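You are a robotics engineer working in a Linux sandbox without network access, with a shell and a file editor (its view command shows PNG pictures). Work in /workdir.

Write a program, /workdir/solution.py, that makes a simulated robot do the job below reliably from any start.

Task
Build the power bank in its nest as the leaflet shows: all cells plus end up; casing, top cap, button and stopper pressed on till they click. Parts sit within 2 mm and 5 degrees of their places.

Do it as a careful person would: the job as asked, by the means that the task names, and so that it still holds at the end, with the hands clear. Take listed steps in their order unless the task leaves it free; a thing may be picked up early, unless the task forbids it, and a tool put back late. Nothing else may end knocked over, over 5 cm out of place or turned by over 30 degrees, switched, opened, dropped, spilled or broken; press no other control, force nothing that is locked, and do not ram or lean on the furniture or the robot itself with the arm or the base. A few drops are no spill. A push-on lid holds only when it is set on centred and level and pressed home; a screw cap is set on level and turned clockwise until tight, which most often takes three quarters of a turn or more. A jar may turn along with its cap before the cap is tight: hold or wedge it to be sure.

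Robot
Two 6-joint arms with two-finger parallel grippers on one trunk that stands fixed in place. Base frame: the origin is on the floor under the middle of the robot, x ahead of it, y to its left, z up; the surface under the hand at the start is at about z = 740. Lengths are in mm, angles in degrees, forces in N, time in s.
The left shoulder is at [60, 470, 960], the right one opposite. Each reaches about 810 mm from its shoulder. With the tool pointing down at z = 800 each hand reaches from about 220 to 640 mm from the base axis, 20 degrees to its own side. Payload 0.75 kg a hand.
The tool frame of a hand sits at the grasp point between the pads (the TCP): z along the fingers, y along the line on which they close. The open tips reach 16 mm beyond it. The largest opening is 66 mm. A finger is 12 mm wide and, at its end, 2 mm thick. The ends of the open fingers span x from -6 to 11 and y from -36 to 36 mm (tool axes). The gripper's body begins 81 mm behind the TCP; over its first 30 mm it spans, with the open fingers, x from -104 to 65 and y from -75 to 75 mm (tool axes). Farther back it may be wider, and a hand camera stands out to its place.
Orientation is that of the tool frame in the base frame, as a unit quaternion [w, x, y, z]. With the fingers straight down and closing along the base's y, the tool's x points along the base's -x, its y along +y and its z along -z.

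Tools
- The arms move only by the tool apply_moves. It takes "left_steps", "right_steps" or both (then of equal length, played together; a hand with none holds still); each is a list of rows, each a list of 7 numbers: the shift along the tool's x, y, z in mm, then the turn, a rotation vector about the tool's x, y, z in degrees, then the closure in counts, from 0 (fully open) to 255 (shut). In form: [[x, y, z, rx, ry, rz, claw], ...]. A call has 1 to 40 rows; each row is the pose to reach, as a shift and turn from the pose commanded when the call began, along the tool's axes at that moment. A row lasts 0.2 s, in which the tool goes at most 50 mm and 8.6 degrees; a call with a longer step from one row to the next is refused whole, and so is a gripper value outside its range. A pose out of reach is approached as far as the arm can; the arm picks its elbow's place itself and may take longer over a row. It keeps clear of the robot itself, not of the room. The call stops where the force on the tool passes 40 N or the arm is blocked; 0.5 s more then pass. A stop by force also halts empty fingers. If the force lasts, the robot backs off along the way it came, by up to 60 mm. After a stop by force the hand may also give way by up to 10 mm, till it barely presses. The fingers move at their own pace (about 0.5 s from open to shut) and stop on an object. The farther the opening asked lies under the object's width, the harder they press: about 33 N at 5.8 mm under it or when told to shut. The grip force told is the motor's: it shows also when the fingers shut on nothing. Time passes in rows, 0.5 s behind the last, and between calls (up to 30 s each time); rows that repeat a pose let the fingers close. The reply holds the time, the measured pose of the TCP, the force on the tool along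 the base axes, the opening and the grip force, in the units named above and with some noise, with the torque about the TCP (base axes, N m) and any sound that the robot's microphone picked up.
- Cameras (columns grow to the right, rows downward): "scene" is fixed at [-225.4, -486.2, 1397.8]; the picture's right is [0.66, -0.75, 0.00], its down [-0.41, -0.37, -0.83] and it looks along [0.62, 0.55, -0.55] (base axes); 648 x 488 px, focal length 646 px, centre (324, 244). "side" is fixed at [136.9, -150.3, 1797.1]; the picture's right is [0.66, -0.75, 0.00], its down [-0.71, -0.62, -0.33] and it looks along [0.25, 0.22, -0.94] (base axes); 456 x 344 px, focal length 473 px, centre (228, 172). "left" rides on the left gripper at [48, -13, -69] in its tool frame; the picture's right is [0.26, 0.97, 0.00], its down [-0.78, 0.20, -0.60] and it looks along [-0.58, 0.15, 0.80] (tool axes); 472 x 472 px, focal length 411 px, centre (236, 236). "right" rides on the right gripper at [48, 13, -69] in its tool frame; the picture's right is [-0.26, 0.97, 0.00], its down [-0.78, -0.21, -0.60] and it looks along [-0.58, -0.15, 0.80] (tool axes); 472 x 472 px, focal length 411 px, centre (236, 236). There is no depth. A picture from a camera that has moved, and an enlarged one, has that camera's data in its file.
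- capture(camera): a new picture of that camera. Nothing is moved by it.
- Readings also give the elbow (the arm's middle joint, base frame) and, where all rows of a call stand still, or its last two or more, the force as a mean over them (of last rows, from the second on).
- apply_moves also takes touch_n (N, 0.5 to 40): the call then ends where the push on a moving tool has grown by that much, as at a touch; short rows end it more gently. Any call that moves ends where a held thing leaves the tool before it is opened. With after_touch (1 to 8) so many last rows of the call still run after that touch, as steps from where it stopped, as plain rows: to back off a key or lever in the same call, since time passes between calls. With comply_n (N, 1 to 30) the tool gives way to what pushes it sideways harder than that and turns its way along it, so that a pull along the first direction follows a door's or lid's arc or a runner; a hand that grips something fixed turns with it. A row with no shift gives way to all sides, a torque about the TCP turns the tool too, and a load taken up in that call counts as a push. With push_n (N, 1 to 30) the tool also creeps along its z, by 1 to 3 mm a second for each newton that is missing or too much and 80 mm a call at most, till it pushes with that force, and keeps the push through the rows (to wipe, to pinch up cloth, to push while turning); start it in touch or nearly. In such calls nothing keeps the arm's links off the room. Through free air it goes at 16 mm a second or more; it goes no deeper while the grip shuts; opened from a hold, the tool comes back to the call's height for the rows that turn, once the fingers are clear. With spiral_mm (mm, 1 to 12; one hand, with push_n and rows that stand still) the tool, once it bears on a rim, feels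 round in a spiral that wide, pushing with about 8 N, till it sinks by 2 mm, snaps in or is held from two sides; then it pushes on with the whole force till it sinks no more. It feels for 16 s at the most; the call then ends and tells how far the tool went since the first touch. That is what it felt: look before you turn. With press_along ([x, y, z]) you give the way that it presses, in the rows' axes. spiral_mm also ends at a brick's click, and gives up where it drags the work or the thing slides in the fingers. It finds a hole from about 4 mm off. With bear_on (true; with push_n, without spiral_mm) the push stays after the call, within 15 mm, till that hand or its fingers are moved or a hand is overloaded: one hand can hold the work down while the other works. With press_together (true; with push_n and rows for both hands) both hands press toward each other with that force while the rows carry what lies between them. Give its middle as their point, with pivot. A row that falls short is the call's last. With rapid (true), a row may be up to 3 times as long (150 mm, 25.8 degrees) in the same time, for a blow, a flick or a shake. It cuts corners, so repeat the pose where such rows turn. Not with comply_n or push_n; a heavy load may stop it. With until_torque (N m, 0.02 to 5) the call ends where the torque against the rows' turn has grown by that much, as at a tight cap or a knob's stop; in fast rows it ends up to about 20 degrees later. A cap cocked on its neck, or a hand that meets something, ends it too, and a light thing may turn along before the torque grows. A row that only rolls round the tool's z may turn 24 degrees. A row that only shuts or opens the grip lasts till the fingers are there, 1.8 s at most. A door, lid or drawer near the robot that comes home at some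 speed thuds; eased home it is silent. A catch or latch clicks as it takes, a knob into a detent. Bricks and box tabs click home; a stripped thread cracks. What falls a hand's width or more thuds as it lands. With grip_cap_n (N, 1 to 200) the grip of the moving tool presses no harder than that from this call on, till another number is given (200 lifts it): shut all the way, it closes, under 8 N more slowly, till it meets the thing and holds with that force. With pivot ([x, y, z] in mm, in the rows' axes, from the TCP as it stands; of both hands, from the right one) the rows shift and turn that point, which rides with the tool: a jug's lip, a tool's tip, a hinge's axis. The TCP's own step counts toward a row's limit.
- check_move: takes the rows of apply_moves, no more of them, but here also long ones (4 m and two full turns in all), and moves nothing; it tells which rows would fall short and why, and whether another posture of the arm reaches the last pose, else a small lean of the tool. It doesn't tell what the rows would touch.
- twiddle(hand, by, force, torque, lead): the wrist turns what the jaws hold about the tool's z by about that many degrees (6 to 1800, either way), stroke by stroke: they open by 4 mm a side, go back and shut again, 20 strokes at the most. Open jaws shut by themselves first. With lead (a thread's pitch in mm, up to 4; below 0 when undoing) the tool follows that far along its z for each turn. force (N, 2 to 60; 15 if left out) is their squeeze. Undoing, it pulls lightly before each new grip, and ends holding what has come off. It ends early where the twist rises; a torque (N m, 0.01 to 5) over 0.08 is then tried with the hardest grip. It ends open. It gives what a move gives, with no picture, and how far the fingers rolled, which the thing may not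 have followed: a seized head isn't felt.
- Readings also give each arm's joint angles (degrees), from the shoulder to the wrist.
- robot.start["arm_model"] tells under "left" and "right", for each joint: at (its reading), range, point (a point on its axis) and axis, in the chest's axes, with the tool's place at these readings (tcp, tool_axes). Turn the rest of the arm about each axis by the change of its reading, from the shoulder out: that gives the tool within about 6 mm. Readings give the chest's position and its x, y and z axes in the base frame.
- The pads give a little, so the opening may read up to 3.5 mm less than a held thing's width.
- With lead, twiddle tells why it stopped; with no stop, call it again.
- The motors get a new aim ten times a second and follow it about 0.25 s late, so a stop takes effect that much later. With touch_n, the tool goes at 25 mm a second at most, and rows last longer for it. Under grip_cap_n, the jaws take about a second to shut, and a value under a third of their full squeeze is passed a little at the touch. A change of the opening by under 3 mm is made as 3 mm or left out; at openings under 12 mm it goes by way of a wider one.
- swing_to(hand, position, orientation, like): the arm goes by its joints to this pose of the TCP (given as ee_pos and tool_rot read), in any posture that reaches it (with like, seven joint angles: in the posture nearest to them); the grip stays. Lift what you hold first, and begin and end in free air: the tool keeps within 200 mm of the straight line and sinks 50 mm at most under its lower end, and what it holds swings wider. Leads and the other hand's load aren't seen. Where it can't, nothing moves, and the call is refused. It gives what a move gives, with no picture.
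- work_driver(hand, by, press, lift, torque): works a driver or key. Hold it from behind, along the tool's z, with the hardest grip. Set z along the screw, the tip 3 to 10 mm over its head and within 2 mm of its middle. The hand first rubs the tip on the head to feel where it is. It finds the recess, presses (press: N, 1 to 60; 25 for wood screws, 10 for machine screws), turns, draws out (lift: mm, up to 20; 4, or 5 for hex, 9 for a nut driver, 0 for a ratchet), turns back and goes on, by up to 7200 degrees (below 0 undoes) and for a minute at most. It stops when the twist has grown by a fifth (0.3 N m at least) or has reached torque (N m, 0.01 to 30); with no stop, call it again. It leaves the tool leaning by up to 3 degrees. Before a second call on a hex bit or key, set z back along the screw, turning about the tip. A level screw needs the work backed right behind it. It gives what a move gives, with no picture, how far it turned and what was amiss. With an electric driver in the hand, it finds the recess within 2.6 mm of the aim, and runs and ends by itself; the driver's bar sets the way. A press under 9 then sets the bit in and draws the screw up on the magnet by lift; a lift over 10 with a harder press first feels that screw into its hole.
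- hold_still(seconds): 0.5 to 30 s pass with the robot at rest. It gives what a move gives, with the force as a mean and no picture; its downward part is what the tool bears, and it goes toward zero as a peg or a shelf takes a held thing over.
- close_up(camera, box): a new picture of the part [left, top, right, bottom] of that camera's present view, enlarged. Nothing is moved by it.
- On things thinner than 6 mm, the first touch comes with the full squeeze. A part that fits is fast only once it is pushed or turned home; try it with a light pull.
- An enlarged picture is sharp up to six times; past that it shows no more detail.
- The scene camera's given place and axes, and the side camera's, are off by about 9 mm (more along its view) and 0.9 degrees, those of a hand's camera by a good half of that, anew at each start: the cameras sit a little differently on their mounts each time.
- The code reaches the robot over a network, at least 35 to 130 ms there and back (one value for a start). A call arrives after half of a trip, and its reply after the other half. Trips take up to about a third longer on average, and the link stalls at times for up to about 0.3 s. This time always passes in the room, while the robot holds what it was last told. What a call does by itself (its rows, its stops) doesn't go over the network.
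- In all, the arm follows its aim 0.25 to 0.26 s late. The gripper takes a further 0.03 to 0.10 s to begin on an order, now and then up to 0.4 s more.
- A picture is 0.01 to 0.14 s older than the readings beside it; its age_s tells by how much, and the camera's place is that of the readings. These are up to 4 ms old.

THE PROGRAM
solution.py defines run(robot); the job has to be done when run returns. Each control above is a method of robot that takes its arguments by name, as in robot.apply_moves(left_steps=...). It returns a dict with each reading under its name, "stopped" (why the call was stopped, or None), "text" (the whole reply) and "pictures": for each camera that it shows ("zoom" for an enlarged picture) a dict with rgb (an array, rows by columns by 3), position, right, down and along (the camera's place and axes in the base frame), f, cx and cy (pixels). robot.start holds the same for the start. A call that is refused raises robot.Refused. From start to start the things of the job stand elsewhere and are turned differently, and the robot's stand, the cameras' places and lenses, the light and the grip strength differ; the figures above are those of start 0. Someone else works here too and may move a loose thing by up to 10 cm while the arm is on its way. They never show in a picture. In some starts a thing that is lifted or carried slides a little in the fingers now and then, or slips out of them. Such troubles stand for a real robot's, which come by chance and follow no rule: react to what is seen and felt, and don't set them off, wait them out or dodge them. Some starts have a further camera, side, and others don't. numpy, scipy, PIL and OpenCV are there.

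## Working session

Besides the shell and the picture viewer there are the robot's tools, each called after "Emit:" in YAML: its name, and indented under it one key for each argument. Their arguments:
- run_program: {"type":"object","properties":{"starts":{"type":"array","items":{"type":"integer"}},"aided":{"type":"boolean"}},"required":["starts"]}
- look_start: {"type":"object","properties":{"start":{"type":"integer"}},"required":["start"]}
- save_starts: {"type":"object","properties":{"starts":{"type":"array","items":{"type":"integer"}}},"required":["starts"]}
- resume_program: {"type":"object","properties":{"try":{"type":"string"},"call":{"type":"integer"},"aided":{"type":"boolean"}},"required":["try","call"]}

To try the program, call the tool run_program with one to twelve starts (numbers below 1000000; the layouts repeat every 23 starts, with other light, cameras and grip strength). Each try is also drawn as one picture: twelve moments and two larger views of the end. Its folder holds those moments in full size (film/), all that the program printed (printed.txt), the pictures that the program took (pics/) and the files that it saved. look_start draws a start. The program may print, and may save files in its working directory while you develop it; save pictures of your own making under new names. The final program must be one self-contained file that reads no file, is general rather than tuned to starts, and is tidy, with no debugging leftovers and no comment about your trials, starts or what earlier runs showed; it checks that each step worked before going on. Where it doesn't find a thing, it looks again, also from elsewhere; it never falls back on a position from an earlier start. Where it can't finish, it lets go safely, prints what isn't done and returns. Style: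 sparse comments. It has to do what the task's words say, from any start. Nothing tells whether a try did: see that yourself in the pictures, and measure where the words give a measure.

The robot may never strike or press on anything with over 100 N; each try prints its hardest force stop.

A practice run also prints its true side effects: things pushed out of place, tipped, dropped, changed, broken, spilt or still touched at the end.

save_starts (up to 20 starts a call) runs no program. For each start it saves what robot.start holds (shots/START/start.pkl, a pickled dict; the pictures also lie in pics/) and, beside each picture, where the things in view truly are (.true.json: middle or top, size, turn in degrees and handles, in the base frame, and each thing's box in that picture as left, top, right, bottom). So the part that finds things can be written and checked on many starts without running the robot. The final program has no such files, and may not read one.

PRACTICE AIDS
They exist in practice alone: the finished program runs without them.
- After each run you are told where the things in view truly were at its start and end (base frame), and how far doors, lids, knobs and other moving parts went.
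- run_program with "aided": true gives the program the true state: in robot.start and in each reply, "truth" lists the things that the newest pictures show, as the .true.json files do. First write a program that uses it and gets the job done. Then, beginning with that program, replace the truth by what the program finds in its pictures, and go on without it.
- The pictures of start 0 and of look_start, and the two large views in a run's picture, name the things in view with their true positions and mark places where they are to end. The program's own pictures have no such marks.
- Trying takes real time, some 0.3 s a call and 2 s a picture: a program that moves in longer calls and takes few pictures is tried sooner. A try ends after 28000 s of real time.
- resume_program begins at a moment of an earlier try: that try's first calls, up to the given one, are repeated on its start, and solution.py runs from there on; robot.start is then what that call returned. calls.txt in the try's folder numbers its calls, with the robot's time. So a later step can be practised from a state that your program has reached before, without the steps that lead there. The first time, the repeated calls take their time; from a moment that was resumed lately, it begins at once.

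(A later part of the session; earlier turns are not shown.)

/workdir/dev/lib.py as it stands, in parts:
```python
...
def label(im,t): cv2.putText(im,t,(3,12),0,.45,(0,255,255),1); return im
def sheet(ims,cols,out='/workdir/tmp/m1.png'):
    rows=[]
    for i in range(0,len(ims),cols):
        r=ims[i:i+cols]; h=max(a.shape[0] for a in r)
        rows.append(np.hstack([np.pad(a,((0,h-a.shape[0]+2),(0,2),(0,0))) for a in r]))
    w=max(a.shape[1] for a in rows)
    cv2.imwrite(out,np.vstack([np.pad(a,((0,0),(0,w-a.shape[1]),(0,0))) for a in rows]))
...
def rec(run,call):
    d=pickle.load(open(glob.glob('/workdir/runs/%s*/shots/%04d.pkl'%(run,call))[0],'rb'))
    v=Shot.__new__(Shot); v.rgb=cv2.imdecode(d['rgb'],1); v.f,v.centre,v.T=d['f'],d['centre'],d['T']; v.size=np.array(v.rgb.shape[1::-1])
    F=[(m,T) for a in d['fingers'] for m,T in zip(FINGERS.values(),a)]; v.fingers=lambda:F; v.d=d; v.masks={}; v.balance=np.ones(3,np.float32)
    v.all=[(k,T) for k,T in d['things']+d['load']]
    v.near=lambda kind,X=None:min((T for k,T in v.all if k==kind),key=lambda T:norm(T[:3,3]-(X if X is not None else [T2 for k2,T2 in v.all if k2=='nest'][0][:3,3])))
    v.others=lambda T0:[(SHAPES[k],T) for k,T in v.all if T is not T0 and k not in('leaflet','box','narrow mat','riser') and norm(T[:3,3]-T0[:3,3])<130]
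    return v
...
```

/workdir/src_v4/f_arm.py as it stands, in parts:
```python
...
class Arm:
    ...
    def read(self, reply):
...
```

```bash
cd /workdir; cat src/i_plan.py; cat src/a_head.py
```

```text
# ---------------------------------------------------------------- grasps and room for the hand

REACH = 596.0
TIP = np.array([3.5, 0.0, 16.0])


def box_points(x, y, z, pitch):
    axes = [np.linspace(lo, hi, int(np.ceil((hi - lo) / pitch)) + 1) for lo, hi in (x, y, z)]
    X = np.array(list(itertools.product(*axes)))
    return X[((X == X.min(0)) | (X == X.max(0))).any(1)]


def finger_points(depths, pitch):
    points = []
    for z in depths:
        x0, x1, inner, outer = (np.interp(z, FINGER_SECTIONS[:, 0], column) for column in FINGER_SECTIONS.T[1:])
        points += [box_points((x0, x1), side, (z, z), pitch) for side in ((inner, outer), (-outer - 1e-3, -inner - 1e-3))]
    return np.concatenate(points)


FINGER_ENDS, FINGER_ROOTS = finger_points((16, 11, 5, -2, -10, -19), 7), finger_points((-30, -44, -57), 20)
HAND_BODY = np.concatenate([box_points(*box, 22) for box in (
    ((-22, 35), (-78, 78), (-97, -68)), ((45, 69), (-27, 27), (-89, -67)), ((-112, -55), (-25, 25), (-141, -99)),
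    ((-33, 33), (-33, 33), (-210, -120)))])


# Balls (centre and radius, in the tool frame) that hold the hand; the forearm's are added between elbow and wrist.
HAND_BALLS = np.array([(3, -30, 0, 22), (3, 30, 0, 22), (3, -38, -38, 32), (3, 38, -38, 32), (6, -55, -83, 38), (6, 55, -83, 38),
                       (6, 0, -90, 42), (57, 0, -78, 30), (-83, 0, -120, 44), (0, 0, -150, 50)], float)
BALL_RADII = np.r_[HAND_BALLS[:, 3], np.full(6, 58.0)]


def balls(arm, q):
    T, points, _ = chain(arm.shoulder, q)
    share = np.linspace(0, 1, 6)[:, None]
    return np.concatenate([apply(T, HAND_BALLS[:, :3]), points[..., 2:3, :] * share + points[..., 3:4, :] * (1 - share)], -2)


def between_arms(arm, q, other):
    """The room left between an arm at joint angles q and the other arm as it stands."""
    distance = norm(balls(arm, q)[..., None, :] - balls(other, other.q))
    return (distance - BALL_RADII - BALL_RADII[:, None]).min((-1, -2))


def opened(points, opening):
    return points + np.sign(points[:, 1:2] + 1e-6) * EY * opening / 2


def disc(radius):
    return cv2.getStructuringElement(cv2.MORPH_ELLIPSE, (2 * radius + 1,) * 2)


class Room:
    """Height maps of what the hand has to keep off: a tight one for the fingertips, a wide one for the rest."""

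    def __init__(self, heights, for_tips=None):
        self.tight = cv2.dilate(heights if for_tips is None else for_tips, disc(1))
        self.wide = cv2.dilate(heights, disc(5))

    @staticmethod
    def over(heights, T, points):
        if T.size > 16 * 1500:
            return np.concatenate([Room.over(heights, some, points) for some in np.array_split(T, len(T) // 1000 + 1)])
        X = apply(T.astype(np.float32), points.astype(np.float32))
        return (X[..., 2] - heights[cell_of(X)]).min(-1)

    def for_tips(self, T, opening):
        return self.over(self.tight, T, opened(FINGER_ENDS, opening))

    def for_hand(self, T, opening):
        return self.over(self.wide, T, np.r_[opened(FINGER_ROOTS, opening), HAND_BODY])


def strain(q):
    """A cost for joint angles near the arm's limits; infinite beyond them."""
    reach = np.sqrt(UPPER ** 2 + FOREARM ** 2 + 2 * UPPER * FOREARM * np.cos(np.radians(q[..., 2] - UPPER_LEAN)))
    spare = np.minimum(q - LOWER_LIMIT, UPPER_LIMIT - q)[..., [0, 1, 3, 4, 5]].min(-1)
    cost = (np.maximum(reach - 560, 0) / 36) ** 2 + (np.maximum(20 - spare, 0) / 15) ** 2 + (q[..., 3] / 90) ** 2
    return np.where((reach < REACH) & (spare > 4) & (q[..., 2] < UPPER_LIMIT[2] - 8), cost, np.inf)


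class Grasp:
    """The tool's pose T in the part's frame, the width between the fingers, and how little this grasp is liked."""

    def __init__(self, point, R, bite, width, cost, last=True):
        self.T, self.width, self.cost, self.last = pose(point - R @ (TIP - bite * EZ), R), width, cost, last


# The tool points down and closes along y; a lean about y brings the camera over the part if it is positive.
FACINGS = (DOWN, HALF_TURN @ DOWN)
LEANS = np.arange(-45, 46, 5.0)
# For the long parts: the width, and how far over the underside the fingertips end, in order of liking.
HOLDS = {'bottom cap': (25, (5, 6.5)), 'green plate': (21.7, (-2.2, -3.4, 0.4)), 'black holder': (21.7, (4, 6.5)),
         'orange holder': (21.7, (2.5, 5)), 'red plate': (18.3, (-2, -3, 0.4)),
         'top cap': (29, (3.5, 5.2)), 'casing': (28.4, (64,))}


@functools.cache
def grasps_of(kind):
    grasps = []
    if kind in HOLDS:
        width, feet = HOLDS[kind]
        for facing, lean, along, (rank, foot) in itertools.product(FACINGS, LEANS, (0, -12, 12, -26, 26, -38, 38), enumerate(feet)):
            point = np.array([along, 0, foot + 5 * abs(np.sin(np.radians(lean)))])
            cost = 0.5 * ((lean - 15) / 35) ** 2 + (along / 22) ** 2 + 0.6 * rank
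            cost += (kind in THIN and foot > 0) * (4 + (lean / 20) ** 2)
            grasps.append(Grasp(point, facing @ about(1, lean), 0, width, cost))
    if kind == 'board':
        # The board is held by one of its sockets.
        for facing, lean, (along, width, cost) in itertools.product(FACINGS, LEANS, ((-3, 3.8, 0), (-28, 6.35, 0.8))):
            point = np.array([along, 0, 2.6 + 5 * abs(np.sin(np.radians(lean)))])
            grasps.append(Grasp(point, facing @ about(1, lean), 0, width, cost + 0.5 * ((lean - 15) / 35) ** 2))
    if kind == 'casing':
        # A lying casing is pinched by a short wall, with one finger in its mouth.
        for end, side, facing, (slope, bite) in itertools.product(
                (UPRIGHT, OVER), (-1, 1), FACINGS, ((40, 5.0), (44, 4.2), (49, 3.4), (55, 2.6))):
            for way in (-1, 1):
                R = end @ about(0, way * slope) @ about(2, 90) @ facing
                point = (0, 0, 41) + end @ (54.5 * side, 7.0 * way, 41 - bite)
                grasps.append(Grasp(point, R, 0, 1.1, (5 - bite) / 2, last=False))
    if kind == 'cell':
        for lean, (height, cost) in itertools.product(np.arange(-135, 136, 5.0), ((48, 0), (58, 0.4), (38, 0.5), (16, 1))):
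            grasps.append(Grasp(height * EZ, DOWN @ about(1, lean), 3.5, 18, cost + 0.3 * ((lean - 10) / 45) ** 2 * (abs(lean) < 60)))
    if kind in SMALL:
        ways = [(0, 12.8)] if kind == 'button' else [(0, 10.1), (90, 17.1)]
        for (turn, width), lean, bite in itertools.product(ways, np.arange(-180, 180, 7.5), (2.0, 0.3, -1.2)):
            cost = 0.3 * min(((lean - 10) / 45) ** 2, 1.5) + 0.5 * (2 - bite)
            grasps.append(Grasp(8.6 * EZ, about(2, turn) @ DOWN @ about(1, lean), bite, width, cost))
    return grasps


def twins_of(kind, T):
    """The poses in which a part looks as it does at T and stands the same way up."""
    if not KINDS[kind].is_round:
        return [T @ pose(R=twin) for twin in KINDS[kind].twins if twin[2, 2] > 0]
    if abs(T[2, 2]) > 0.95:
        return list(T @ pose(R=about(2, np.arange(0, 360, 15))))
    level = unit(np.cross(EZ, T[:3, 2]))
    return [pose(T[:3, 3], np.c_[np.cross(y, T[:3, 2]), y, T[:3, 2]]) for y in (level, -level)]


# A part that no square grasp reaches is taken askew (roll, yaw); it lines up with the fingers as they close.
SQUARE = [(0, 0)]
ASKEW = list(itertools.product((0, -7, 7, -14, 14), (0, -10, 10, -20, 20, -30, 30, -42, 42)))
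GAPES = (14, 7)


def skewed(T, roll, yaw):
    pinch = apply(T, TIP[None])[..., 0, :]
    turn = rot(yaw * EZ) @ rot((roll * unit(np.cross(T[..., :3, 1], EZ))).reshape(-1, 3)).reshape(T[..., :3, :3].shape)
    R = turn @ T[..., :3, :3]
    return pose(pinch - R @ TIP + abs(roll) / 7 * EZ, R)


def rate_tool(arm, T, widths, room):
    """The cost of gripping that width at each tool pose, and how far the fingers may open there."""
    cost = np.where((T[..., 2, 2] < -0.45) & (np.abs(T[..., 2, 1]) < 0.45), 8 * T[..., 2, 1] ** 2, np.inf)
    opening, live = np.zeros(cost.shape), np.isfinite(cost)
    if live.any():
        cost[live] += strain(arm.joints(T[live]))
    for failed in arm.shunned:
        cost += 2.5 * (norm(T[..., :3, 3] - failed[:3, 3]) < 20) * (np.sum(T[..., :3, :3] * failed[:3, :3], (-1, -2)) > 2.94)
    for width in np.unique(widths):
        live = np.isfinite(cost) & (widths == width)
        if not live.any():
            continue
        at = T[live]
        back = shifted(at, -22 * at[:, :3, 2])
        hand = np.minimum(room.for_hand(at, width + GAPES[0]), room.for_hand(back, width + GAPES[0]))
        extra = np.where((hand > 3) & np.isfinite(strain(arm.joints(back))), np.maximum(14 - hand, 0) / 10, np.inf)
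        gape, free = np.zeros(len(at)), np.isfinite(extra)
        free[free] = room.for_tips(at[free], width + 2) > 0.3
        for wide in GAPES[::-1]:
            free[free] = np.minimum(room.for_tips(at[free], width + wide), room.for_tips(back[free], width + wide)) > 0.3
            gape[free] = wide
        cost[live] += extra + np.select([gape == GAPES[0], gape > 0], [0, 0.8], np.inf)
        opening[live] = width + gape
    return cost, opening


class Station:
    """A place where a part is or could be put, given by its equivalent poses."""

    def __init__(self, poses, toll=0.0, skews=SQUARE):
        self.ways, self.toll = list(itertools.product(poses, skews)), toll


def rate_stations(arms, grasps, stations, room):
    """Notes in each station the best of its ways for each choice of arm and grasp, with cost and opening."""
    ways = [way for station in stations for way in station.ways]
    if len(stations) > 1 and len(ways) * len(grasps) > 60000:
        for some in (stations[::2], stations[1::2]):
            rate_stations(arms, grasps, some, room)
        return
    T = np.array([P for P, _ in ways])[:, None] @ np.array([grasp.T for grasp in grasps])
    widths = np.tile([grasp.width for grasp in grasps], (len(ways), 1)).astype(float)
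    toll = np.tile([grasp.cost / 2 for grasp in grasps], (len(ways), 1))
    for k, (_, (roll, yaw)) in enumerate(ways):
        if roll or yaw:
            T[k], widths[k] = skewed(T[k], roll, yaw), widths[k] + abs(yaw) / 2 * (widths[k] > 5)
            toll[k] += 0.5 + (roll / 9) ** 2 + (yaw / 18) ** 2
    cost, opening = (np.concatenate(x, 1) for x in zip(*(rate_tool(arm, T, widths, room) for arm in arms)))
    cost += np.tile(toll, len(arms))
    first = 0
    for station in stations:
        own = cost[first:first + len(station.ways)]
        station.cost, station.way = own.min(0) + station.toll, own.argmin(0)
        station.opening = opening[first + station.way, np.arange(cost.shape[1])]
        first += len(station.ways)


TRANSFER = 2.5


def cheapest_route(start, between, goal, direct=True):
    """The cost and the legs (from, to, choice of arm and grasp) of the best way to the goal."""
    stations = [start, *between, goal]
    cost = np.array([station.cost for station in stations])
    total, routes = np.r_[0, np.full(len(stations) - 1, np.inf)], [[] for _ in stations]
    for turn in range(4):
        holding = total[:-1, None] + cost[:-1]
        if turn:
            holding[0] = np.inf
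        arriving = holding.min(0) + cost + TRANSFER
        if not (turn or direct):
            arriving[-1] = np.inf
        before = list(routes)
        for k in np.flatnonzero(arriving.min(1) < total - 1e-6):
            choice = arriving[k].argmin()
            source = holding[:, choice].argmin()
            total[k], routes[k] = arriving[k, choice], before[source] + [(stations[source], stations[k], choice)]
    return total[-1], routes[-1]


def free_spots(heights, area, radius, near, most):
    """Points (x, y, z) with level ground for that radius all round, the nearest first."""
    kernel = disc(int(radius / GRID))
    level = (cv2.dilate(heights, kernel) - cv2.erode(heights, kernel) < 0.5) & (heights < TABLE + 7)
    level &= cv2.erode(area.astype(np.uint8), kernel) > 0
    cells = np.argwhere(level[::4, ::4]) * 4
    X = np.c_[ORIGIN + GRID * cells, heights[tuple(cells.T)]]
    spots = []
    while len(X) and len(spots) < most:
        spots.append(X[np.argmin(norm(X[:, :2] - near))])
        X = X[norm(X - spots[-1]) > 45 + 96 * len(spots) / most]
    return spots


def stations_at(kind, spots):
    mesh, stations = SHAPES[kind], []
    rests = [UPRIGHT] + {'casing': [about(0, -90)], 'cell': [ON_SIDE], 'button': [ON_SIDE], 'stopper': [ON_SIDE]}.get(kind, [])
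    for spot, rest in itertools.product(spots, rests):
        period = 360 if rest is not UPRIGHT else 1 if KINDS[kind].is_round else 360 // len(twins_of(kind, ALONE))
        toll = 1.0 * (rest is UPRIGHT and kind in SMALL) + 0.5 * (rest is not UPRIGHT)
        for yaw in range(0, period, 15):
            stations.append(Station(twins_of(kind, resting(mesh, about(2, yaw) @ rest, *spot)), toll))
    return stations
"""Builds the power bank in its nest with two arms, guided by the hand cameras.

Lengths are in mm, angles in degrees unless named otherwise; poses are 4x4 matrices.
"""
import collections
import contextlib
import functools
import itertools

import cv2
import numpy as np
from scipy.spatial.transform import Rotation

cv2.setNumThreads(1)

TABLE = 740.0
EX, EY, EZ = np.eye(3)
DOWN = np.diag([-1.0, 1.0, -1.0])


class Trouble(Exception):
    """A step that did not work out."""


class Lost(Trouble):
    """A thing is not where it was thought to be."""


# ---------------------------------------------------------------- geometry

def norm(v):
    return np.linalg.norm(v, axis=-1)


def unit(v):
    v = np.asarray(v, float)
    return v / np.maximum(norm(v), 1e-12)[..., None]


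def rot(v):
    return Rotation.from_rotvec(np.array(v, float), degrees=True).as_matrix()


def rotvec(R):
    return Rotation.from_matrix(R).as_rotvec(degrees=True)


def about(axis, degrees):
    a = np.radians(degrees)
    i, j = (axis + 1) % 3, (axis + 2) % 3
    R = np.zeros(np.shape(a) + (3, 3))
    R[..., axis, axis] = 1
    R[..., i, i] = R[..., j, j] = np.cos(a)
    R[..., j, i], R[..., i, j] = np.sin(a), -np.sin(a)
    return R


def angle(a, b):
    return np.degrees(np.arccos(np.clip(np.sum(unit(a) * unit(b), -1), -1, 1)))


def turn_onto(a, b):
    """The smallest rotation that takes direction a to direction b."""
    axis = np.cross(a, b)
    if norm(axis) < 1e-9:
        axis = np.cross(a, EX if abs(unit(a)[0]) < 0.9 else EY)
    return rot(unit(axis) * angle(a, b))


def pose(p=(0, 0, 0), R=np.eye(3)):
    p, R = np.asarray(p, float), np.asarray(R, float)
    T = np.zeros(np.broadcast_shapes(p.shape[:-1], R.shape[:-2]) + (4, 4))
    T[..., :3, :3], T[..., :3, 3], T[..., 3, 3] = R, p, 1
    return T


def inv(T):
    Rt = np.swapaxes(T[..., :3, :3], -1, -2)
    return pose(-(Rt @ T[..., :3, 3:])[..., 0], Rt)


def apply(T, X):
    return np.asarray(X, float) @ np.swapaxes(T[..., :3, :3], -1, -2) + (T[:3, 3] if T.ndim == 2 else T[..., None, :3, 3])


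def shifted(T, d):
    return pose(T[..., :3, 3] + np.asarray(d, float), T[..., :3, :3])


def nudged(T, d):
    """T shifted by d[:3] and turned about its own origin by d[3:], both in base axes."""
    return pose(T[:3, 3] + d[:3], rot(d[3:]) @ T[:3, :3])


def gap(A, B):
    """The nudge that takes B to A."""
    return np.r_[A[:3, 3] - B[:3, 3], rotvec(A[:3, :3] @ B[:3, :3].T)]


def spread(shift, turn, axes=np.eye(3)):
    """Covariance of a nudge from its standard deviations along the given axes."""
    C = np.zeros((6, 6))
    C[:3, :3] = axes @ np.diag(np.square(shift) * np.ones(3)) @ axes.T
    C[3:, 3:] = axes @ np.diag(np.square(turn) * np.ones(3)) @ axes.T
    return C
```

```bash
cd /workdir; cat dev/seg.sh; cat dev/lib.py; cat dev/st.py; dev/seg.sh 034 32 488 548 all | cut -c1-220 | head -80
```

```text
#!/bin/bash
# seg.sh RUN START FROM TO [all]
awk -v a=$3 -v b=$4 -v all=$5 '{n=$1; gsub(/[\[\]]/,"",n); if(n+0>=a && n+0<=b && (all!="" || $1 ~ /^\[/)) print}' /workdir/runs/$1_start$2/log.txt | sed 's/  */ /g' | cut -c1-${W:-170}
import glob,pickle,time,sys,os,json
for _f in sorted(glob.glob('/workdir/src/*.py')): exec(compile(open(_f).read(),_f,'exec'))
np.set_printoptions(precision=2,suppress=True,linewidth=200)
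def load(n): return pickle.load(open('/workdir/tmp/'+n+'.pkl','rb'))
def overlay(view,bodies,others=(),sc=2,g=0.6,crop=True,pad=15,size=None):
    X,u,n,st,_=visible_edges(view,list(bodies),list(others),1500)
    im=np.ascontiguousarray(view.rgb[...,::-1]); im=(255*(im/255.)**g).astype(np.uint8)
    lo=np.zeros(2,int)
    if crop and len(u):
        lo=np.maximum(u.min(0)-pad,0).astype(int); hi=np.minimum(u.max(0)+pad,view.size).astype(int); im=im[lo[1]:hi[1],lo[0]:hi[0]]
    if size: sc=size/max(im.shape[:2])
    im=cv2.resize(im,None,fx=sc,fy=sc,interpolation=cv2.INTER_CUBIC)
    if len(u):
        o,s=edge_candidates(view,u,n,st,3); ok=(s*np.exp(-.5*(o/.8)**2)).max(1)>.3
        for p,k in zip((u-lo)*sc,ok):
            x,y=int(p[0]),int(p[1]); im[max(y-1,0):y+1,max(x-1,0):x+1]=(0,255,0) if k else (0,0,255)
    return im
def label(im,t): cv2.putText(im,t,(3,12),0,.45,(0,255,255),1); return im
def sheet(ims,cols,out='/workdir/tmp/m1.png'):
    rows=[]
    for i in range(0,len(ims),cols):
        r=ims[i:i+cols]; h=max(a.shape[0] for a in r)
        rows.append(np.hstack([np.pad(a,((0,h-a.shape[0]+2),(0,2),(0,0))) for a in r]))
    w=max(a.shape[1] for a in rows)
    cv2.imwrite(out,np.vstack([np.pad(a,((0,0),(0,w-a.shape[1]),(0,0))) for a in rows]))
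def rectify(view,T,z,xr,yr,s,grid=5,g=0.6):
    u=(np.arange(xr[0]*s,xr[1]*s)+.5)/s; v=(np.arange(yr[1]*s,yr[0]*s,-1)-.5)/s
    X=apply(T,np.stack(np.broadcast_arrays(u[None],v[:,None],z),-1))
    q=(view.project(X)-.5).astype(np.float32)
    im=cv2.remap(np.ascontiguousarray(view.rgb[...,::-1]),q[...,0],q[...,1],cv2.INTER_CUBIC); im=(255*(im/255.)**g).astype(np.uint8); o=im.copy()
    for a in range(int(np.ceil(xr[0]/grid))*grid,int(xr[1]),grid):
        x=int((a-xr[0])*s); cv2.line(o,(x,0),(x,9999),(0,0,255),1); [cv2.putText(k,str(a),(x+1,10),0,.35,(255,0,0),1) for k in(im,o)]
    for a in range(int(np.ceil(yr[0]/grid))*grid,int(yr[1]),grid):
        x=int((yr[1]-a)*s); cv2.line(o,(0,x),(9999,x),(0,0,255),1); [cv2.putText(k,str(a),(0,x-1),0,.35,(255,0,0),1) for k in(im,o)]
    return cv2.addWeighted(im,.75,o,.25,0)
I4=np.eye(4)
def survey(s):
    f=glob.glob('/workdir/runs/01[678]_start%d/survey.pkl'%s)[0]
    st,P,L=pickle.load(open(f,'rb'))
    for p in P: p['pic']['rgb']=cv2.imdecode(p['pic']['rgb'],1)
    return st,P
def shots_of(s):
    st,P=survey(s); A=[Arm(n,st) for n in('left','right')]; S=[]
    for p in P:
        k=int(p['arm']=='right'); A[k].q=p['q'][k]; A[k].width=p['w']; S.append(Shot(p['pic'],A[k])); S[-1].tag=p['tag']
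    T={}
    for p in P:
        for t in p['truth']: T[(t['name'],tuple(t['centre']))]=t
    return A,S,list(T.values())
KIND={'bottom cap':'bottom cap','green contact plate':'green plate','black cell holder':'black holder','round cell':'cell','orange cell holder':'orange holder','red contact plate':'red plate','control board':'board','outer casing':'casing','top cap':'top cap','power button':'button','dust stopper':'stopper'}
def calibrated(s,verbose=False):
    A,S,T=shots_of(s)
    F=[(sh,sight_nest(sh)) for sh in S[:12]]; F=[x for x in F if x[1]]
    nest=Thing('nest',levelled(max(F,key=lambda x:x[1].score)[1].T,750))
    G=[Sighting(sh,nest,f) for sh,f in F]; anch={nest:(nest.T,spread((100,100,.2),(.05,.05,20)))}
    calibrate(A,G,anch); sc=[]
    for sh in S[12:]:
        sh.place(); f=sight_nest(sh,nest); sc.append(f.score if f else 0)
        if f: G.append(Sighting(sh,nest,f)); calibrate(A,G,anch)
    for sh in S: sh.place()
    if verbose: print(s,'nest',nest.T[:2,3],'sc',np.array(sc),'misfit',np.array([g.misfit for g in G]).round(0))
    return A,S,T,nest,G,anch
def cached(s):
    f='/workdir/tmp/cal%d.pkl'%s
    A,S,T=shots_of(s)
    if not os.path.exists(f):
        A2,_,_,nest,G,anch=calibrated(s); pickle.dump(([(a.error,a.doubt) for a in A2],nest.T,nest.cov),open(f,'wb'))
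    E,NT,NC=pickle.load(open(f,'rb'))
    for a,e in zip(A,E): a.error,a.doubt=e
    for sh in S: sh.place()
    return A,S,T,Thing('nest',NT,NC)
def layout(s):
    A,S,T,nest=cached(s)
    D=[Thing(k,X) for k,X in pickle.load(open('/workdir/tmp/det%d.pkl'%s,'rb'))]
    F=[d for d in D if d.kind not in KINDS]; L=[d for d in D if d.kind in KINDS]
    for p in L:
        t=min([t for t in T if KIND.get(t['name'])==p.kind],key=lambda t:norm(p.middle()-t['centre']))
        if p.kind in('button','stopper'): p.T=resting(p.mesh,about(2,t['yaw'])@about(0,t['tilt']),*p.middle()[:2],t['foot_top_z'][0])
        if p.kind=='casing':
            p.T=max((p.T@centred(p.mesh)@pose(R=R)@inv(centred(p.mesh)) for R in KINDS['casing'].twins),key=lambda X:-X[2,1]+X[2,2]+about(2,t['yaw'])[:,0]@X[:3,0])
        if p.kind in('green plate','red plate','board'): p.T=levelled(p.T,753); F.append(Thing('riser',p.T))
    return A,S,T,nest,F,L
def rec(run,call):
    d=pickle.load(open(glob.glob('/workdir/runs/%s*/shots/%04d.pkl'%(run,call))[0],'rb'))
    v=Shot.__new__(Shot); v.rgb=cv2.imdecode(d['rgb'],1); v.f,v.centre,v.T=d['f'],d['centre'],d['T']; v.size=np.array(v.rgb.shape[1::-1])
    F=[(m,T) for a in d['fingers'] for m,T in zip(FINGERS.values(),a)]; v.fingers=lambda:F; v.d=d; v.masks={}; v.balance=np.ones(3,np.float32)
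    v.all=[(k,T) for k,T in d['things']+d['load']]
    v.near=lambda kind,X=None:min((T for k,T in v.all if k==kind),key=lambda T:norm(T[:3,3]-(X if X is not None else [T2 for k2,T2 in v.all if k2=='nest'][0][:3,3])))
    v.others=lambda T0:[(SHAPES[k],T) for k,T in v.all if T is not T0 and k not in('leaflet','box','narrow mat','riser') and norm(T[:3,3]-T0[:3,3])<130]
    return v
def wire(view,bodies,others,box,sc,g=.55):
    """magnified crop with thin model edges"""
    X,u,n,st,_=visible_edges(view,list(bodies),list(others),6000)
    x0,y0,x1,y1=map(int,box); im=np.ascontiguousarray(view.rgb[max(y0,0):y1,max(x0,0):x1,::-1]); im=cv2.resize((255*(im/255.)**g).astype(np.uint8),None,fx=sc,fy=sc,interpolation=cv2.INTER_CUBIC)
    for p in (u-(max(x0,0),max(y0,0)))*sc: cv2.circle(im,(int(p[0]),int(p[1])),1,(0,0,255),-1)
    return im
exec(open('/workdir/dev/lib.py').read())
import gzip
class _G(dict):
    pass
def restore(path):
    class U(pickle.Unpickler):
        def persistent_load(s,p): return {'c':lambda:globals()[p[1]],'r':lambda:None,'m':lambda:SHAPES[p[1]],'s':lambda:STEPS[p[1]],'z':lambda:None}[p[0]]()
    return U(gzip.open(path)).load()
 488 t693 r n1 [492.4, -34.7, 850.1] F [1.2, 0.8, 0.2] w 2.7 18.0 
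 489 t694 r n1 [492.6, -34.9, 850.1] F [1.2, 0.3, -0.9] w 17.7 0.2 
 490 t696 r n5 [493.3, -48.3, 888.0] F [8.0, 6.1, -1.5] w 17.7 0.1 
[492] stack 2 s0.46 n286 guide [ 0.3 0.3 -0. ] [-0.1 0.1 -0.3] r [-0.1 -0.1 -1. -0. 0.1 0. ] l [-0.6 0.2 -0. -0. -0. -0.2]
[492] SEEN board z [0.5 0.6 0.1 0.1] xy [[0.4, -0.6], [0.3, -0.0]] TRUE [490, -26, 829] yaw -90 tilt 0
[492] BUILT board 11 sim 696 real 978 cpu 63 mem 261
[492] PICK casing left cost 17.7 ASIDE [348. 81. 754.] at [-54.5 7. 2.6] z [0. 0.82 0.57] 15.1 15.1
 493 t701 r n15 [254.7, -418.0, 992.6] F [5.1, 0.9, 0.4] w 65.7 0.1 
 494 t705 l n17 [490.2, 66.6, 874.3] F [-4.4, 5.7, 0.4] w 66.0 0.0 
 495 t706 l n0 [490.7, 66.9, 875.8] F [-3.2, 4.6, -0.8] w 66.0 0.0 
[496] locate casing s0.51 n278 moved [ 0.6 0.2 0.2 0.1 0.6 -0.4] [579.5 6.4 754.3] yaw -97.9 tilt 90.2 TRUE [580, 12, 754] yaw -97 tilt 90
 497 t710 l n18 [539.7, 93.7, 784.4] F [-4.0, 1.3, 2.7] w 66.0 0.1 
 499 t712 l n1 [540.2, 93.5, 784.7] F [0.0, 0.6, 0.7] w 14.7 0.1 
 500 t714 l n6 [548.5, 83.6, 763.1] F [-6.3, 3.9, 3.2] w 14.7 0.0 
 501 t714 l n1 [549.8, 83.7, 764.1] F [-0.2, 1.6, 1.1] w 14.7 0.0 
 502 t715 l n1 [550.6, 83.3, 764.7] F [1.0, 0.0, 0.0] w 1.2 32.8 {'grip_cap_n': 200}
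[502] GRIPPED 1.2 32.8 want 1.1
 503 t718 l n14 [548.7, 83.0, 864.2] F [-0.8, -0.9, -4.2] w 0.6 32.4 
[504] locate casing s0.22 n62 moved [ 0.7 -0.6 2.8 0.5 2. 0.4] [547.8 0.6 863.3] yaw -127.2 tilt 90.2 TRUE [553, 5, 862] yaw -125 tilt 89
[504] PUT casing
 505 t723 l n18 [406.8, 94.4, 788.2] F [-3.6, 4.1, 0.4] w 0.6 32.8 
[506] locate casing s0.48 n65 moved [ 0.2 1. -2.1 -0.8 -0.8 -0.5] [346.8 42.1 775.9] yaw 179.4 tilt 89.3 TRUE [348, 42, 775] yaw -180 tilt 90
 507 t724 l n4 [409.8, 89.2, 775.2] F [-5.5, 4.7, 7.0] w 0.6 32.9 
 508 t726 l n6 [408.7, 90.3, 767.4] F [1.0, -0.5, 5.3] w 0.6 33.4 
 509 t727 l n1 [408.8, 89.8, 767.4] F [-2.2, 1.2, 0.5] w 0.6 33.1 
 510 t728 l n1 [409.1, 89.8, 767.7] F [-2.1, 1.3, 0.9] w 15.6 0.0 
 511 t730 l n5 [406.5, 111.0, 797.9] F [3.4, -3.7, -3.9] w 15.6 0.0 
[511] PICK casing right cost 7.6 ASIDE [348. 40. 740.] at [-54.5 -7. 77. ] z [ 0. -0.64 -0.77] 15.1 15.1
 512 t735 l n20 [247.2, 429.5, 988.8] F [3.8, -1.2, -0.1] w 65.7 0.0 
 513 t741 r n26 [412.8, -0.4, 868.4] F [-6.5, -8.3, -0.2] w 65.7 0.0 
 514 t741 r n0 [412.8, 0.1, 868.7] F [2.7, 4.0, 0.0] w 65.7 0.0 
[515] locate casing s0.54 n320 moved [ 0.9 -7.7 -0.8 -9.1 0.4 2. ] [351.1 30.3 759.9] yaw 1.9 tilt 80.9 TRUE [351, 33, 761] yaw -178 tilt 80
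[515] PICK casing right cost 6.7 ASIDE [348. 40. 740.] at [54.5 7. 77. ] z [ 0. 0.64 -0.77] 15.1 15.1
 516 t751 r n39 [427.0, -1.7, 890.0] F [7.1, 5.2, -2.8] w 65.7 0.0 
 517 t751 r n0 [427.0, -1.8, 889.8] F [2.9, 1.7, -1.0] w 65.7 0.1 
[518] locate casing s0.51 n315 moved [ 1.2 -1.2 1.7 -0. -1. -0.4] [351.9 29.1 761.7] yaw -178.5 tilt 80.8 TRUE [351, 33, 761] yaw -178 tilt 80
 519 t754 r n7 [315.3, -43.1, 796.5] F [4.2, 3.7, -2.8] w 65.7 0.1 
 521 t755 r n1 [315.4, -43.6, 795.9] F [1.0, 0.6, -2.1] w 33.6 0.1 
 522 t758 r n6 [317.7, -26.0, 775.5] F [-3.0, -3.8, 2.8] w 14.7 0.0 
 523 t759 r n1 [317.1, -25.8, 775.8] F [-1.0, 0.5, -0.1] w 0.6 32.9 {'grip_cap_n': 200}
[523] GRIPPED 0.6 32.9 want 1.1
 524 t761 r n5 [315.2, -26.3, 800.4] F [1.3, 3.5, -4.8] w 0.6 33.3 
[525] locate casing s0.43 n81 moved [-0.2 -0.2 0.2 0.3 -0. 0. ] [350.6 27.4 785.1] yaw -178.7 tilt 81.4 TRUE [351, 32, 785] yaw -178 tilt 81
[525] PUT casing
 526 t767 r n28 [343.6, -22.8, 847.7] F [0.4, -0.5, 1.0] w 0.6 32.8 
[527] locate casing s0.37 n71 moved [ 0.6 -0.8 -0.5 -1. -1.5 0.8] [345.7 39.1 804.5] yaw -89.1 tilt 1.8 TRUE [347, 42, 805] yaw -89 tilt 1
 528 t768 r n4 [345.6, -22.4, 827.2] F [-0.5, -1.9, 0.5] w 0.6 33.7 
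 529 t770 r n4 [346.7, -21.6, 824.2] F [-2.3, -0.7, 4.0] w 0.6 33.2 
 530 t771 r n1 [346.8, -21.6, 824.4] F [2.0, 3.8, -0.3] w 0.6 33.3 
 531 t772 r n1 [346.8, -21.5, 824.4] F [0.4, 0.5, -0.9] w 14.7 0.0 
 532 t773 r n6 [320.5, -22.2, 855.7] F [1.9, 5.1, -4.1] w 14.7 0.0 
[532] PICK casing right cost 2.7 last at [ 0. 0. 65.7] z [-0.34 0. -0.94] 42.4 42.4
 533 t779 r n23 [381.8, 35.5, 877.8] F [1.3, 0.7, 2.9] w 66.0 0.1 
 534 t779 r n0 [381.9, 35.1, 877.6] F [-2.3, -2.6, -0.8] w 66.0 0.1 
[535] locate casing s0.61 n438 moved [-1.1 -0.8 -0.2 -0.2 1.1 -0.3] [347.5 41.1 780.8] yaw -90.3 tilt 1.1 TRUE [349, 45, 781] yaw -90 tilt 0
 536 t781 r n5 [350.8, 27.9, 849.0] F [0.1, 0.2, 1.6] w 66.0 0.1 
 538 t782 r n1 [350.3, 28.2, 850.0] F [-1.8, -4.8, -1.2] w 42.9 0.0 
 539 t784 r n5 [352.0, 35.3, 828.2] F [-3.6, -6.2, 1.7] w 42.9 0.0 
 540 t785 r n1 [351.5, 34.8, 826.4] F [4.9, 5.0, -0.8] w 42.9 0.0 
 541 t786 r n1 [351.2, 34.8, 826.3] F [-0.2, 0.0, -0.5] w 28.2 32.3 {'grip_cap_n': 200}
[541] GRIPPED 28.2 32.3 want 28.4
 542 t788 r n5 [350.6, 34.3, 851.4] F [-0.2, 0.0, -4.6] w 28.2 32.8 
[543] locate casing s0.58 n347 moved [ 1.6 1. 1. 0.6 -1.3 -1. ] [347.9 40.8 806.5] yaw -90.7 tilt 1.1 TRUE [348, 45, 806] yaw -90 tilt 1
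 544 t791 r n12 [511.1, -42.9, 942.0] F [-9.3, -6.9, -1.9] w 28.2 32.7 
 545 t792 r n0 [511.4, -43.0, 943.5] F [-7.0, -3.9, -3.8] w 28.2 32.6 
[546] locate casing s0.47 n342 moved [-0.1 0.1 0.3 -0.2 0.1 0.2] [508.4 -36. 897.3] yaw -90.2 tilt 0.5 TRUE [510, -32, 896] yaw -90 tilt 0
[546] stack 1 s0.15 n126 guide [-0.1 1.6 -0. ] [-0. 0.3 -0. ] r [ 0.3 -1.5 -0. -0. -0.1 -0.1]
[546] LOOK casing h [101.9 102.1 102.8 103. ] off [[6.3, 6.1], [18.8, 19.6]]
 547 t793 r n3 [494.7, -35.7, 940.4] F [12.0, 9.2, 0.5] w 28.2 32.7 
 548 t795 r n4 [494.4, -36.6, 925.6] F [7.9, 6.4, 0.8] w 28.2 32.8 
```

```bash
cd /workdir; cat dev/hooks.py; ls runs/034_start32 runs/034_start32/film; ls runs/034_start32/st | tr '\n' ' '
```

```text
# ------------------------------------------------ dev hooks
import pickle,time,sys,traceback,os,re,resource
np.set_printoptions(precision=2,suppress=True,linewidth=200)
_LOG=open('log.txt','w',buffering=1); _N=[0]; _TRUTH={}; _PIC=[0]; _T0=time.time(); _JOB=[None]; _SIM=[0]
_KIND={'bottom cap':'bottom cap','green contact plate':'green plate','black cell holder':'black holder','round cell':'cell','orange cell holder':'orange holder','red contact plate':'red plate','control board':'board','outer casing':'casing','top cap':'top cap','power button':'button','dust stopper':'stopper'}
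def say(*a): print('[%d]'%_N[0],*a,file=_LOG)
class Spy:
    def __init__(s,r): s._r=r; s.start=r.start; s.Refused=r.Refused
    def __getattr__(s,name):
        f=getattr(s._r,name)
        def g(**kw):
            if os.path.exists('/workdir/STOP') or os.path.exists('STOP'): raise KeyboardInterrupt('stop file')
            try: r=f(**kw)
            finally: _N[0]+=1
            _SIM[0]=r.get('time',_SIM[0])
            if name in('capture','close_up'):
                _TRUTH['now']=r.get('truth',[])
                if re.search('sound|click|thud',r['text']): say('PICTEXT',r['text'][-200:])
            else:
                h=[k[:-6] for k in kw if k.endswith('_steps')] or [kw.get('hand','left')]; o={k:v for k,v in kw.items() if not k.endswith('_steps') and name!='swing_to'}
                extra=[l for l in r['text'].split('\n') if not re.match(r'(time|left_|right_|chest|stops so far|(left|right) joints allow)',l) and l.strip()]
                for a in h[:1]:
                    print('   %d t%.0f %s n%d'%(_N[0],r['time'],a[0],len(kw.get(a+'_steps',[]))),r[a+'_ee_pos'],'F',r[a+'_contact_force'],'w',r[a+'_grip_width'],r[a+'_gripper_force'],o or '',*(['EXTRA',' | '.join(extra)] if extra else []),file=_LOG)
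            return r
        return g
def truth_of(kind,X):
    c=[t for t in _TRUTH.get('now',[]) if _KIND.get(t['name'],t['name'])==kind]
    t=min(c,key=lambda t:norm(np.subtract(t['centre'],X)),default=None)
    return t and 'TRUE %s yaw %g tilt %g'%([int(c) for c in t['centre']],t['yaw'],t['tilt']) or ''
def told(T,mesh):
    return '%s yaw %.1f tilt %.1f'%(apply(T,(mesh.lo+mesh.hi)/2).round(1),np.degrees(np.arctan2(T[1,0],T[0,0])),angle(T[:3,2],EZ))
def _wrap(cls,name,before=None,after=None):
    f=getattr(cls,name)
    def g(self,*a,**k):
        if before: before(self,*a,**k)
        r=f(self,*a,**k)
        if after: after(self,r,*a,**k)
        return r
    setattr(cls,name,g)
def _fit(tag,t,f): say(tag,t.kind,'s%.2f n%d'%(f.score,f.points),'moved',gap(f.T,t.T).round(1),told(f.T,t.mesh),truth_of(t.kind,t.middle()))
_wrap(Table,'locate',after=lambda s,f,t,*a,**k:_fit('locate',t,f))
def _stack(s,found,shots,guides):
    ax=s.things[0].T[:3,:3]; g=np.mean([s.links[s.things.index(t)]@s.mean for t in guides],0)
    say('stack',len(shots),'s%.2f n%d'%(found.mean() if len(found) else 0,len(found)),'guide',(g[:3]@ax).round(1),g[3:].round(1),*['%s %s'%(sh.arm.name[0],np.r_[s.mean[s.number(sh.arm)][:3]@ax,s.mean[s.number(sh.arm)][3:]].round(1)) for sh in shots])
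_wrap(Stack,'look',after=_stack)
_wrap(Fitting,'look',after=lambda s,r,*a:s.arm.load and say('LOOK',s.thing.kind,'h',s.height().round(1),'off',(s.axes.T@(apply(s.arm.tool(),s.points())-apply(s.tool_at(0),s.points())).T)[:2,[0,-1]].round(1).tolist()))
_wrap(Rig,'steer',after=lambda s,r,*a,**k:r>1.5 and say('STEER miss %.1f'%r))
_wrap(Builder,'watch',after=lambda s,r,*a:r or say('NOWATCH'))
_wrap(Builder,'grasp',after=lambda s,r,l:say('GRIPPED',l.arm.width,l.arm.squeeze,'want',l.grasp.width))
_wrap(Fitting,'seen',after=lambda s,off:say('SEEN',s.thing.kind,'z',off[:,2].round(1),'xy',(off@s.axes)[[0,-1],:2].round(1).tolist(),truth_of(s.thing.kind,s.thing.middle())))
_wrap(Fitting,'enter',after=lambda s,r:say('ENTERED',s.thing.kind,s.gate.height,s.height().round(1),'low %.1f'%s.lowest()))
_wrap(Fitting,'lower',after=lambda s,r:say('LOWERED',s.thing.kind,r,s.height().round(1)))
_wrap(Fitting,'press',after=lambda s,r,*a:say('PRESSED',s.thing.kind,s.clicked()))
_wrap(Fitting,'settle',before=lambda s,off:say('SETTLE',s.thing.kind))
_wrap(Fitting,'run',after=lambda s,r:say('BUILT',s.thing.kind,len(s.job.built),'sim %.0f real %.0f cpu %.0f mem %d'%(_SIM[0],time.time()-_T0,time.process_time(),resource.getrusage(0).ru_maxrss/1024)))
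_wrap(Rig,'dip',before=lambda s,*a:say('DIP'))
_wrap(Table,'examine',after=lambda s,r,t:(t.kind in(*SMALL,'casing') or t.kind=='cell' and t.T[2,2]<.95) and say('EXAMINED',t.kind,told(t.T,t.mesh),truth_of(t.kind,t.middle())))
_wrap(Table,'check_poles',after=lambda s,r,t,sh:t.kind=='cell' and say('poles',r,'%.1f'%t.polarity))
_wrap(Table,'take_stock',after=lambda s,r,sh:say('STOCK',len(s.loose),'; '.join('%s %s %.0f'%(t.kind,t.middle().round().astype(int),angle(t.T[:3,2],EZ)) for t in s.loose)))
_wrap(Table,'audit',after=lambda s,r:say('AUDIT',len(s.built)))
_wrap(Builder,'pick',before=lambda s,l:say('PICK',l.thing.kind,l.arm.name,'cost %.1f'%l.cost,'last' if l.last else 'ASIDE %s'%l.end[:3,3].round(),'at',apply(l.grasp.T,TIP).round(1),'z',l.grasp.T[:3,2].round(2),l.opening,l.release))
_wrap(Builder,'abandon',before=lambda s,a:say('ABANDON'))
_wrap(Builder,'put_down',before=lambda s,l:say('PUT',l.thing.kind))
class _P(pickle.Pickler):
    def persistent_id(s,o):
        if isinstance(o,type) and globals().get(o.__name__) is o: return('c',o.__name__)
        if isinstance(o,Spy): return('r',)
        if isinstance(o,Mesh): return('m',next(k for k,v in SHAPES.items() if v is o))
        if isinstance(o,Step): return('s',STEPS.index(o))
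        if isinstance(o,np.ndarray) and o.ndim==3 and o.size>2e5: return('z',)
def save(job):
    import gzip; os.makedirs('st',exist_ok=True)
    with gzip.open('st/%04d.pkl'%_N[0],'wb',1) as f: _P(f).dump(job)
def restore(robot,path):
    import gzip
    class U(pickle.Unpickler):
        def persistent_load(s,p): return {'c':lambda:globals()[p[1]],'r':lambda:robot,'m':lambda:SHAPES[p[1]],'s':lambda:STEPS[p[1]],'z':lambda:None}[p[0]]()
    job=_JOB[0]=U(gzip.open(path)).load(); _N[0]=int(path[-8:-4])
    if robot: job.rig.take(robot.start)
    for t in job.built: t.T=job.seat(t.step)
    return job
_advance=Builder.advance
import ctypes; _libc=ctypes.CDLL('libc.so.6')
def advance(self):
    save(self); _libc.malloc_trim(0)
    try: _advance(self)
    except Exception as e:
        say('TROUBLE',repr(e),'in',[f.name for f in traceback.extract_tb(e.__traceback__) if f.name not in('g','advance')][-4:])
        if not isinstance(e,Trouble): say('BUG',traceback.format_exc())
        _N.append(0)
        if len(_N)>MAXTROUBLE or not isinstance(e,Trouble) and len(_N)>3: raise KeyboardInterrupt('too many troubles')
        raise
Builder.advance=advance; MAXTROUBLE=12
def _keep(self,s,arm,X=None):
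    os.makedirs('shots',exist_ok=True); job=_JOB[0]
    pickle.dump(dict(rgb=cv2.imencode('.png',s.rgb)[1],f=s.f,centre=s.centre,T=s.T,arm=arm.name,trims=[a.trim for a in self.arms],balance=s.balance,fingers=[[T for m,T in a.fingers()] for a in self.arms],truth=_TRUTH.get('now'),
        things=[(t.kind,t.T) for t in job.loose+job.built+job.furniture],load=[(a.load.kind,a.tool()@a.grasp) for a in self.arms if a.load]),open('shots/%04d.pkl'%_N[0],'wb'))
_wrap(Rig,'shot',after=_keep)
_wrap(Builder,'__init__',after=lambda s,r,robot:_JOB.__setitem__(0,s))
_run=run
def run(robot):
    _guard(LIMIT); robot=Spy(robot)
    try:
        if robot.start['time']>0:
            job=restore(robot,next(p for p in open('/workdir/dev/RESUME').read().split() if '_'+os.getcwd().split('_')[-1]+'/' in p)); job.build(); job.finish(); print(job.doubts,[s.kind for s in job.steps_left()])
        else: _run(robot)
    except KeyboardInterrupt as e: print('aborted',e)
    say('END',len(_JOB[0].built),'sim %.0f real %.0f'%(_SIM[0],time.time()-_T0))
LIMIT=2200
runs/034_start32:
calls.txt
film
film.png
log.txt
pics
printed.txt
shots
solution.py
st

runs/034_start32/film:
00_0s.png
01_46s.png
02_106s.png
03_181s.png
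04_265s.png
05_372s.png
06_514s.png
07_710s.png
08_929s.png
09_1144s.png
10_1339s.png
11_1531s.png
0000.pkl 0044.pkl 0048.pkl 0052.pkl 0054.pkl 0063.pkl 0089.pkl 0099.pkl 0146.pkl 0156.pkl 0178.pkl 0187.pkl 0209.pkl 0221.pkl 0252.pkl 0264.pkl 0289.pkl 0304.pkl 0324.pkl 0337.pkl 0359.pkl 0371.pkl 0398.pkl 0409.pkl 0438.pkl 0451.pkl 0492.pkl 0502.pkl 0511.pkl 0515.pkl 0523.pkl 0532.pkl 0541.pkl 0551.pkl 0562.pkl 0585.pkl 0587.pkl 0611.pkl 0622.pkl 0624.pkl 0643.pkl 0645.pkl 0647.pkl 0655.pkl 0657.pkl 0676.pkl 0678.pkl 0680.pkl 0699.pkl 0701.pkl 0706.pkl 0725.pkl 0727.pkl 0732.pkl 0751.pkl 0757.pkl 0759.pkl 0767.pkl 0770.pkl 0773.pkl 0792.pkl 0796.pkl 0815.pkl 0823.pkl 0837.pkl 0866.pkl 0890.pkl 0894.pkl 0901.pkl 0912.pkl 0914.pkl 0926.pkl 0944.pkl 0967.pkl 0972.pkl 0974.pkl 0976.pkl 0988.pkl 
```

```bash
cd /workdir; cat > tmp/t.py <<'E'
exec(open('/workdir/dev/lib.py').read())
ims=[]
for c in (492,496,498,504,506,515,518,520,525,527,535,537,543,546):
    try: v=rec('034_start32',c)
    except Exception as e: print(c,'none'); continue
    print(c,v.d['arm'],[(t['name'][:10],[int(x) for x in t['centre']],t['tilt']) for t in v.d['truth'] or [] if t['name'] in('control board','orange cell holder','red contact plate','round cell')][:4])
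    ims.append(label(cv2.resize((255*(v.rgb[...,::-1]/255.)**.6).astype(np.uint8),(330,330)),str(c)))
sheet(ims,5)
E
OMP_NUM_THREADS=1 timeout 100 python3 tmp/t.py | cut -c1-220
```

```text
492 left [('round cell', [490, -46, 789], 0), ('round cell', [490, -5, 789], 0), ('round cell', [490, -26, 789], 0), ('round cell', [490, -67, 789], 0)]
496 left [('round cell', [490, -46, 789], 0), ('round cell', [490, -5, 789], 0), ('round cell', [490, -26, 789], 0), ('round cell', [490, -67, 789], 0)]
498 left [('round cell', [490, -46, 789], 0), ('round cell', [490, -5, 789], 0), ('round cell', [490, -26, 789], 0), ('round cell', [490, -67, 789], 0)]
504 left [('round cell', [453, -45, 761], 114), ('round cell', [459, -3, 763], 118), ('round cell', [460, -25, 763], 119), ('round cell', [454, -65, 761], 115)]
506 left [('round cell', [453, -45, 761], 114), ('round cell', [459, -3, 763], 118), ('round cell', [460, -25, 763], 119), ('round cell', [454, -65, 761], 115)]
515 right [('round cell', [453, -45, 761], 114), ('round cell', [459, -3, 762], 118), ('round cell', [460, -25, 763], 119), ('round cell', [454, -66, 761], 115)]
518 right [('round cell', [453, -45, 761], 114), ('round cell', [459, -3, 762], 118), ('round cell', [460, -25, 763], 119), ('round cell', [454, -66, 761], 115)]
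520 right [('round cell', [453, -45, 761], 114), ('round cell', [459, -3, 762], 118), ('round cell', [460, -25, 763], 119), ('round cell', [454, -66, 761], 115)]
525 right [('round cell', [453, -45, 761], 114), ('round cell', [458, -3, 762], 118), ('round cell', [460, -25, 763], 119), ('round cell', [454, -66, 761], 115)]
527 right [('round cell', [453, -45, 761], 114), ('round cell', [458, -3, 762], 118), ('round cell', [460, -25, 763], 119), ('round cell', [454, -66, 761], 115)]
535 right [('round cell', [453, -45, 761], 114), ('round cell', [458, -3, 762], 118), ('round cell', [460, -25, 763], 119), ('round cell', [454, -66, 761], 115)]
537 right [('round cell', [453, -45, 761], 114), ('round cell', [458, -3, 762], 118), ('round cell', [460, -25, 763], 119), ('round cell', [454, -66, 761], 115)]
543 right [('round cell', [453, -45, 761], 114), ('round cell', [458, -3, 762], 118), ('round cell', [460, -25, 763], 119), ('round cell', [454, -66, 761], 115)]
546 right [('round cell', [453, -45, 761], 114), ('round cell', [458, -3, 762], 118), ('round cell', [460, -25, 763], 119), ('round cell', [454, -66, 761], 115)]
```

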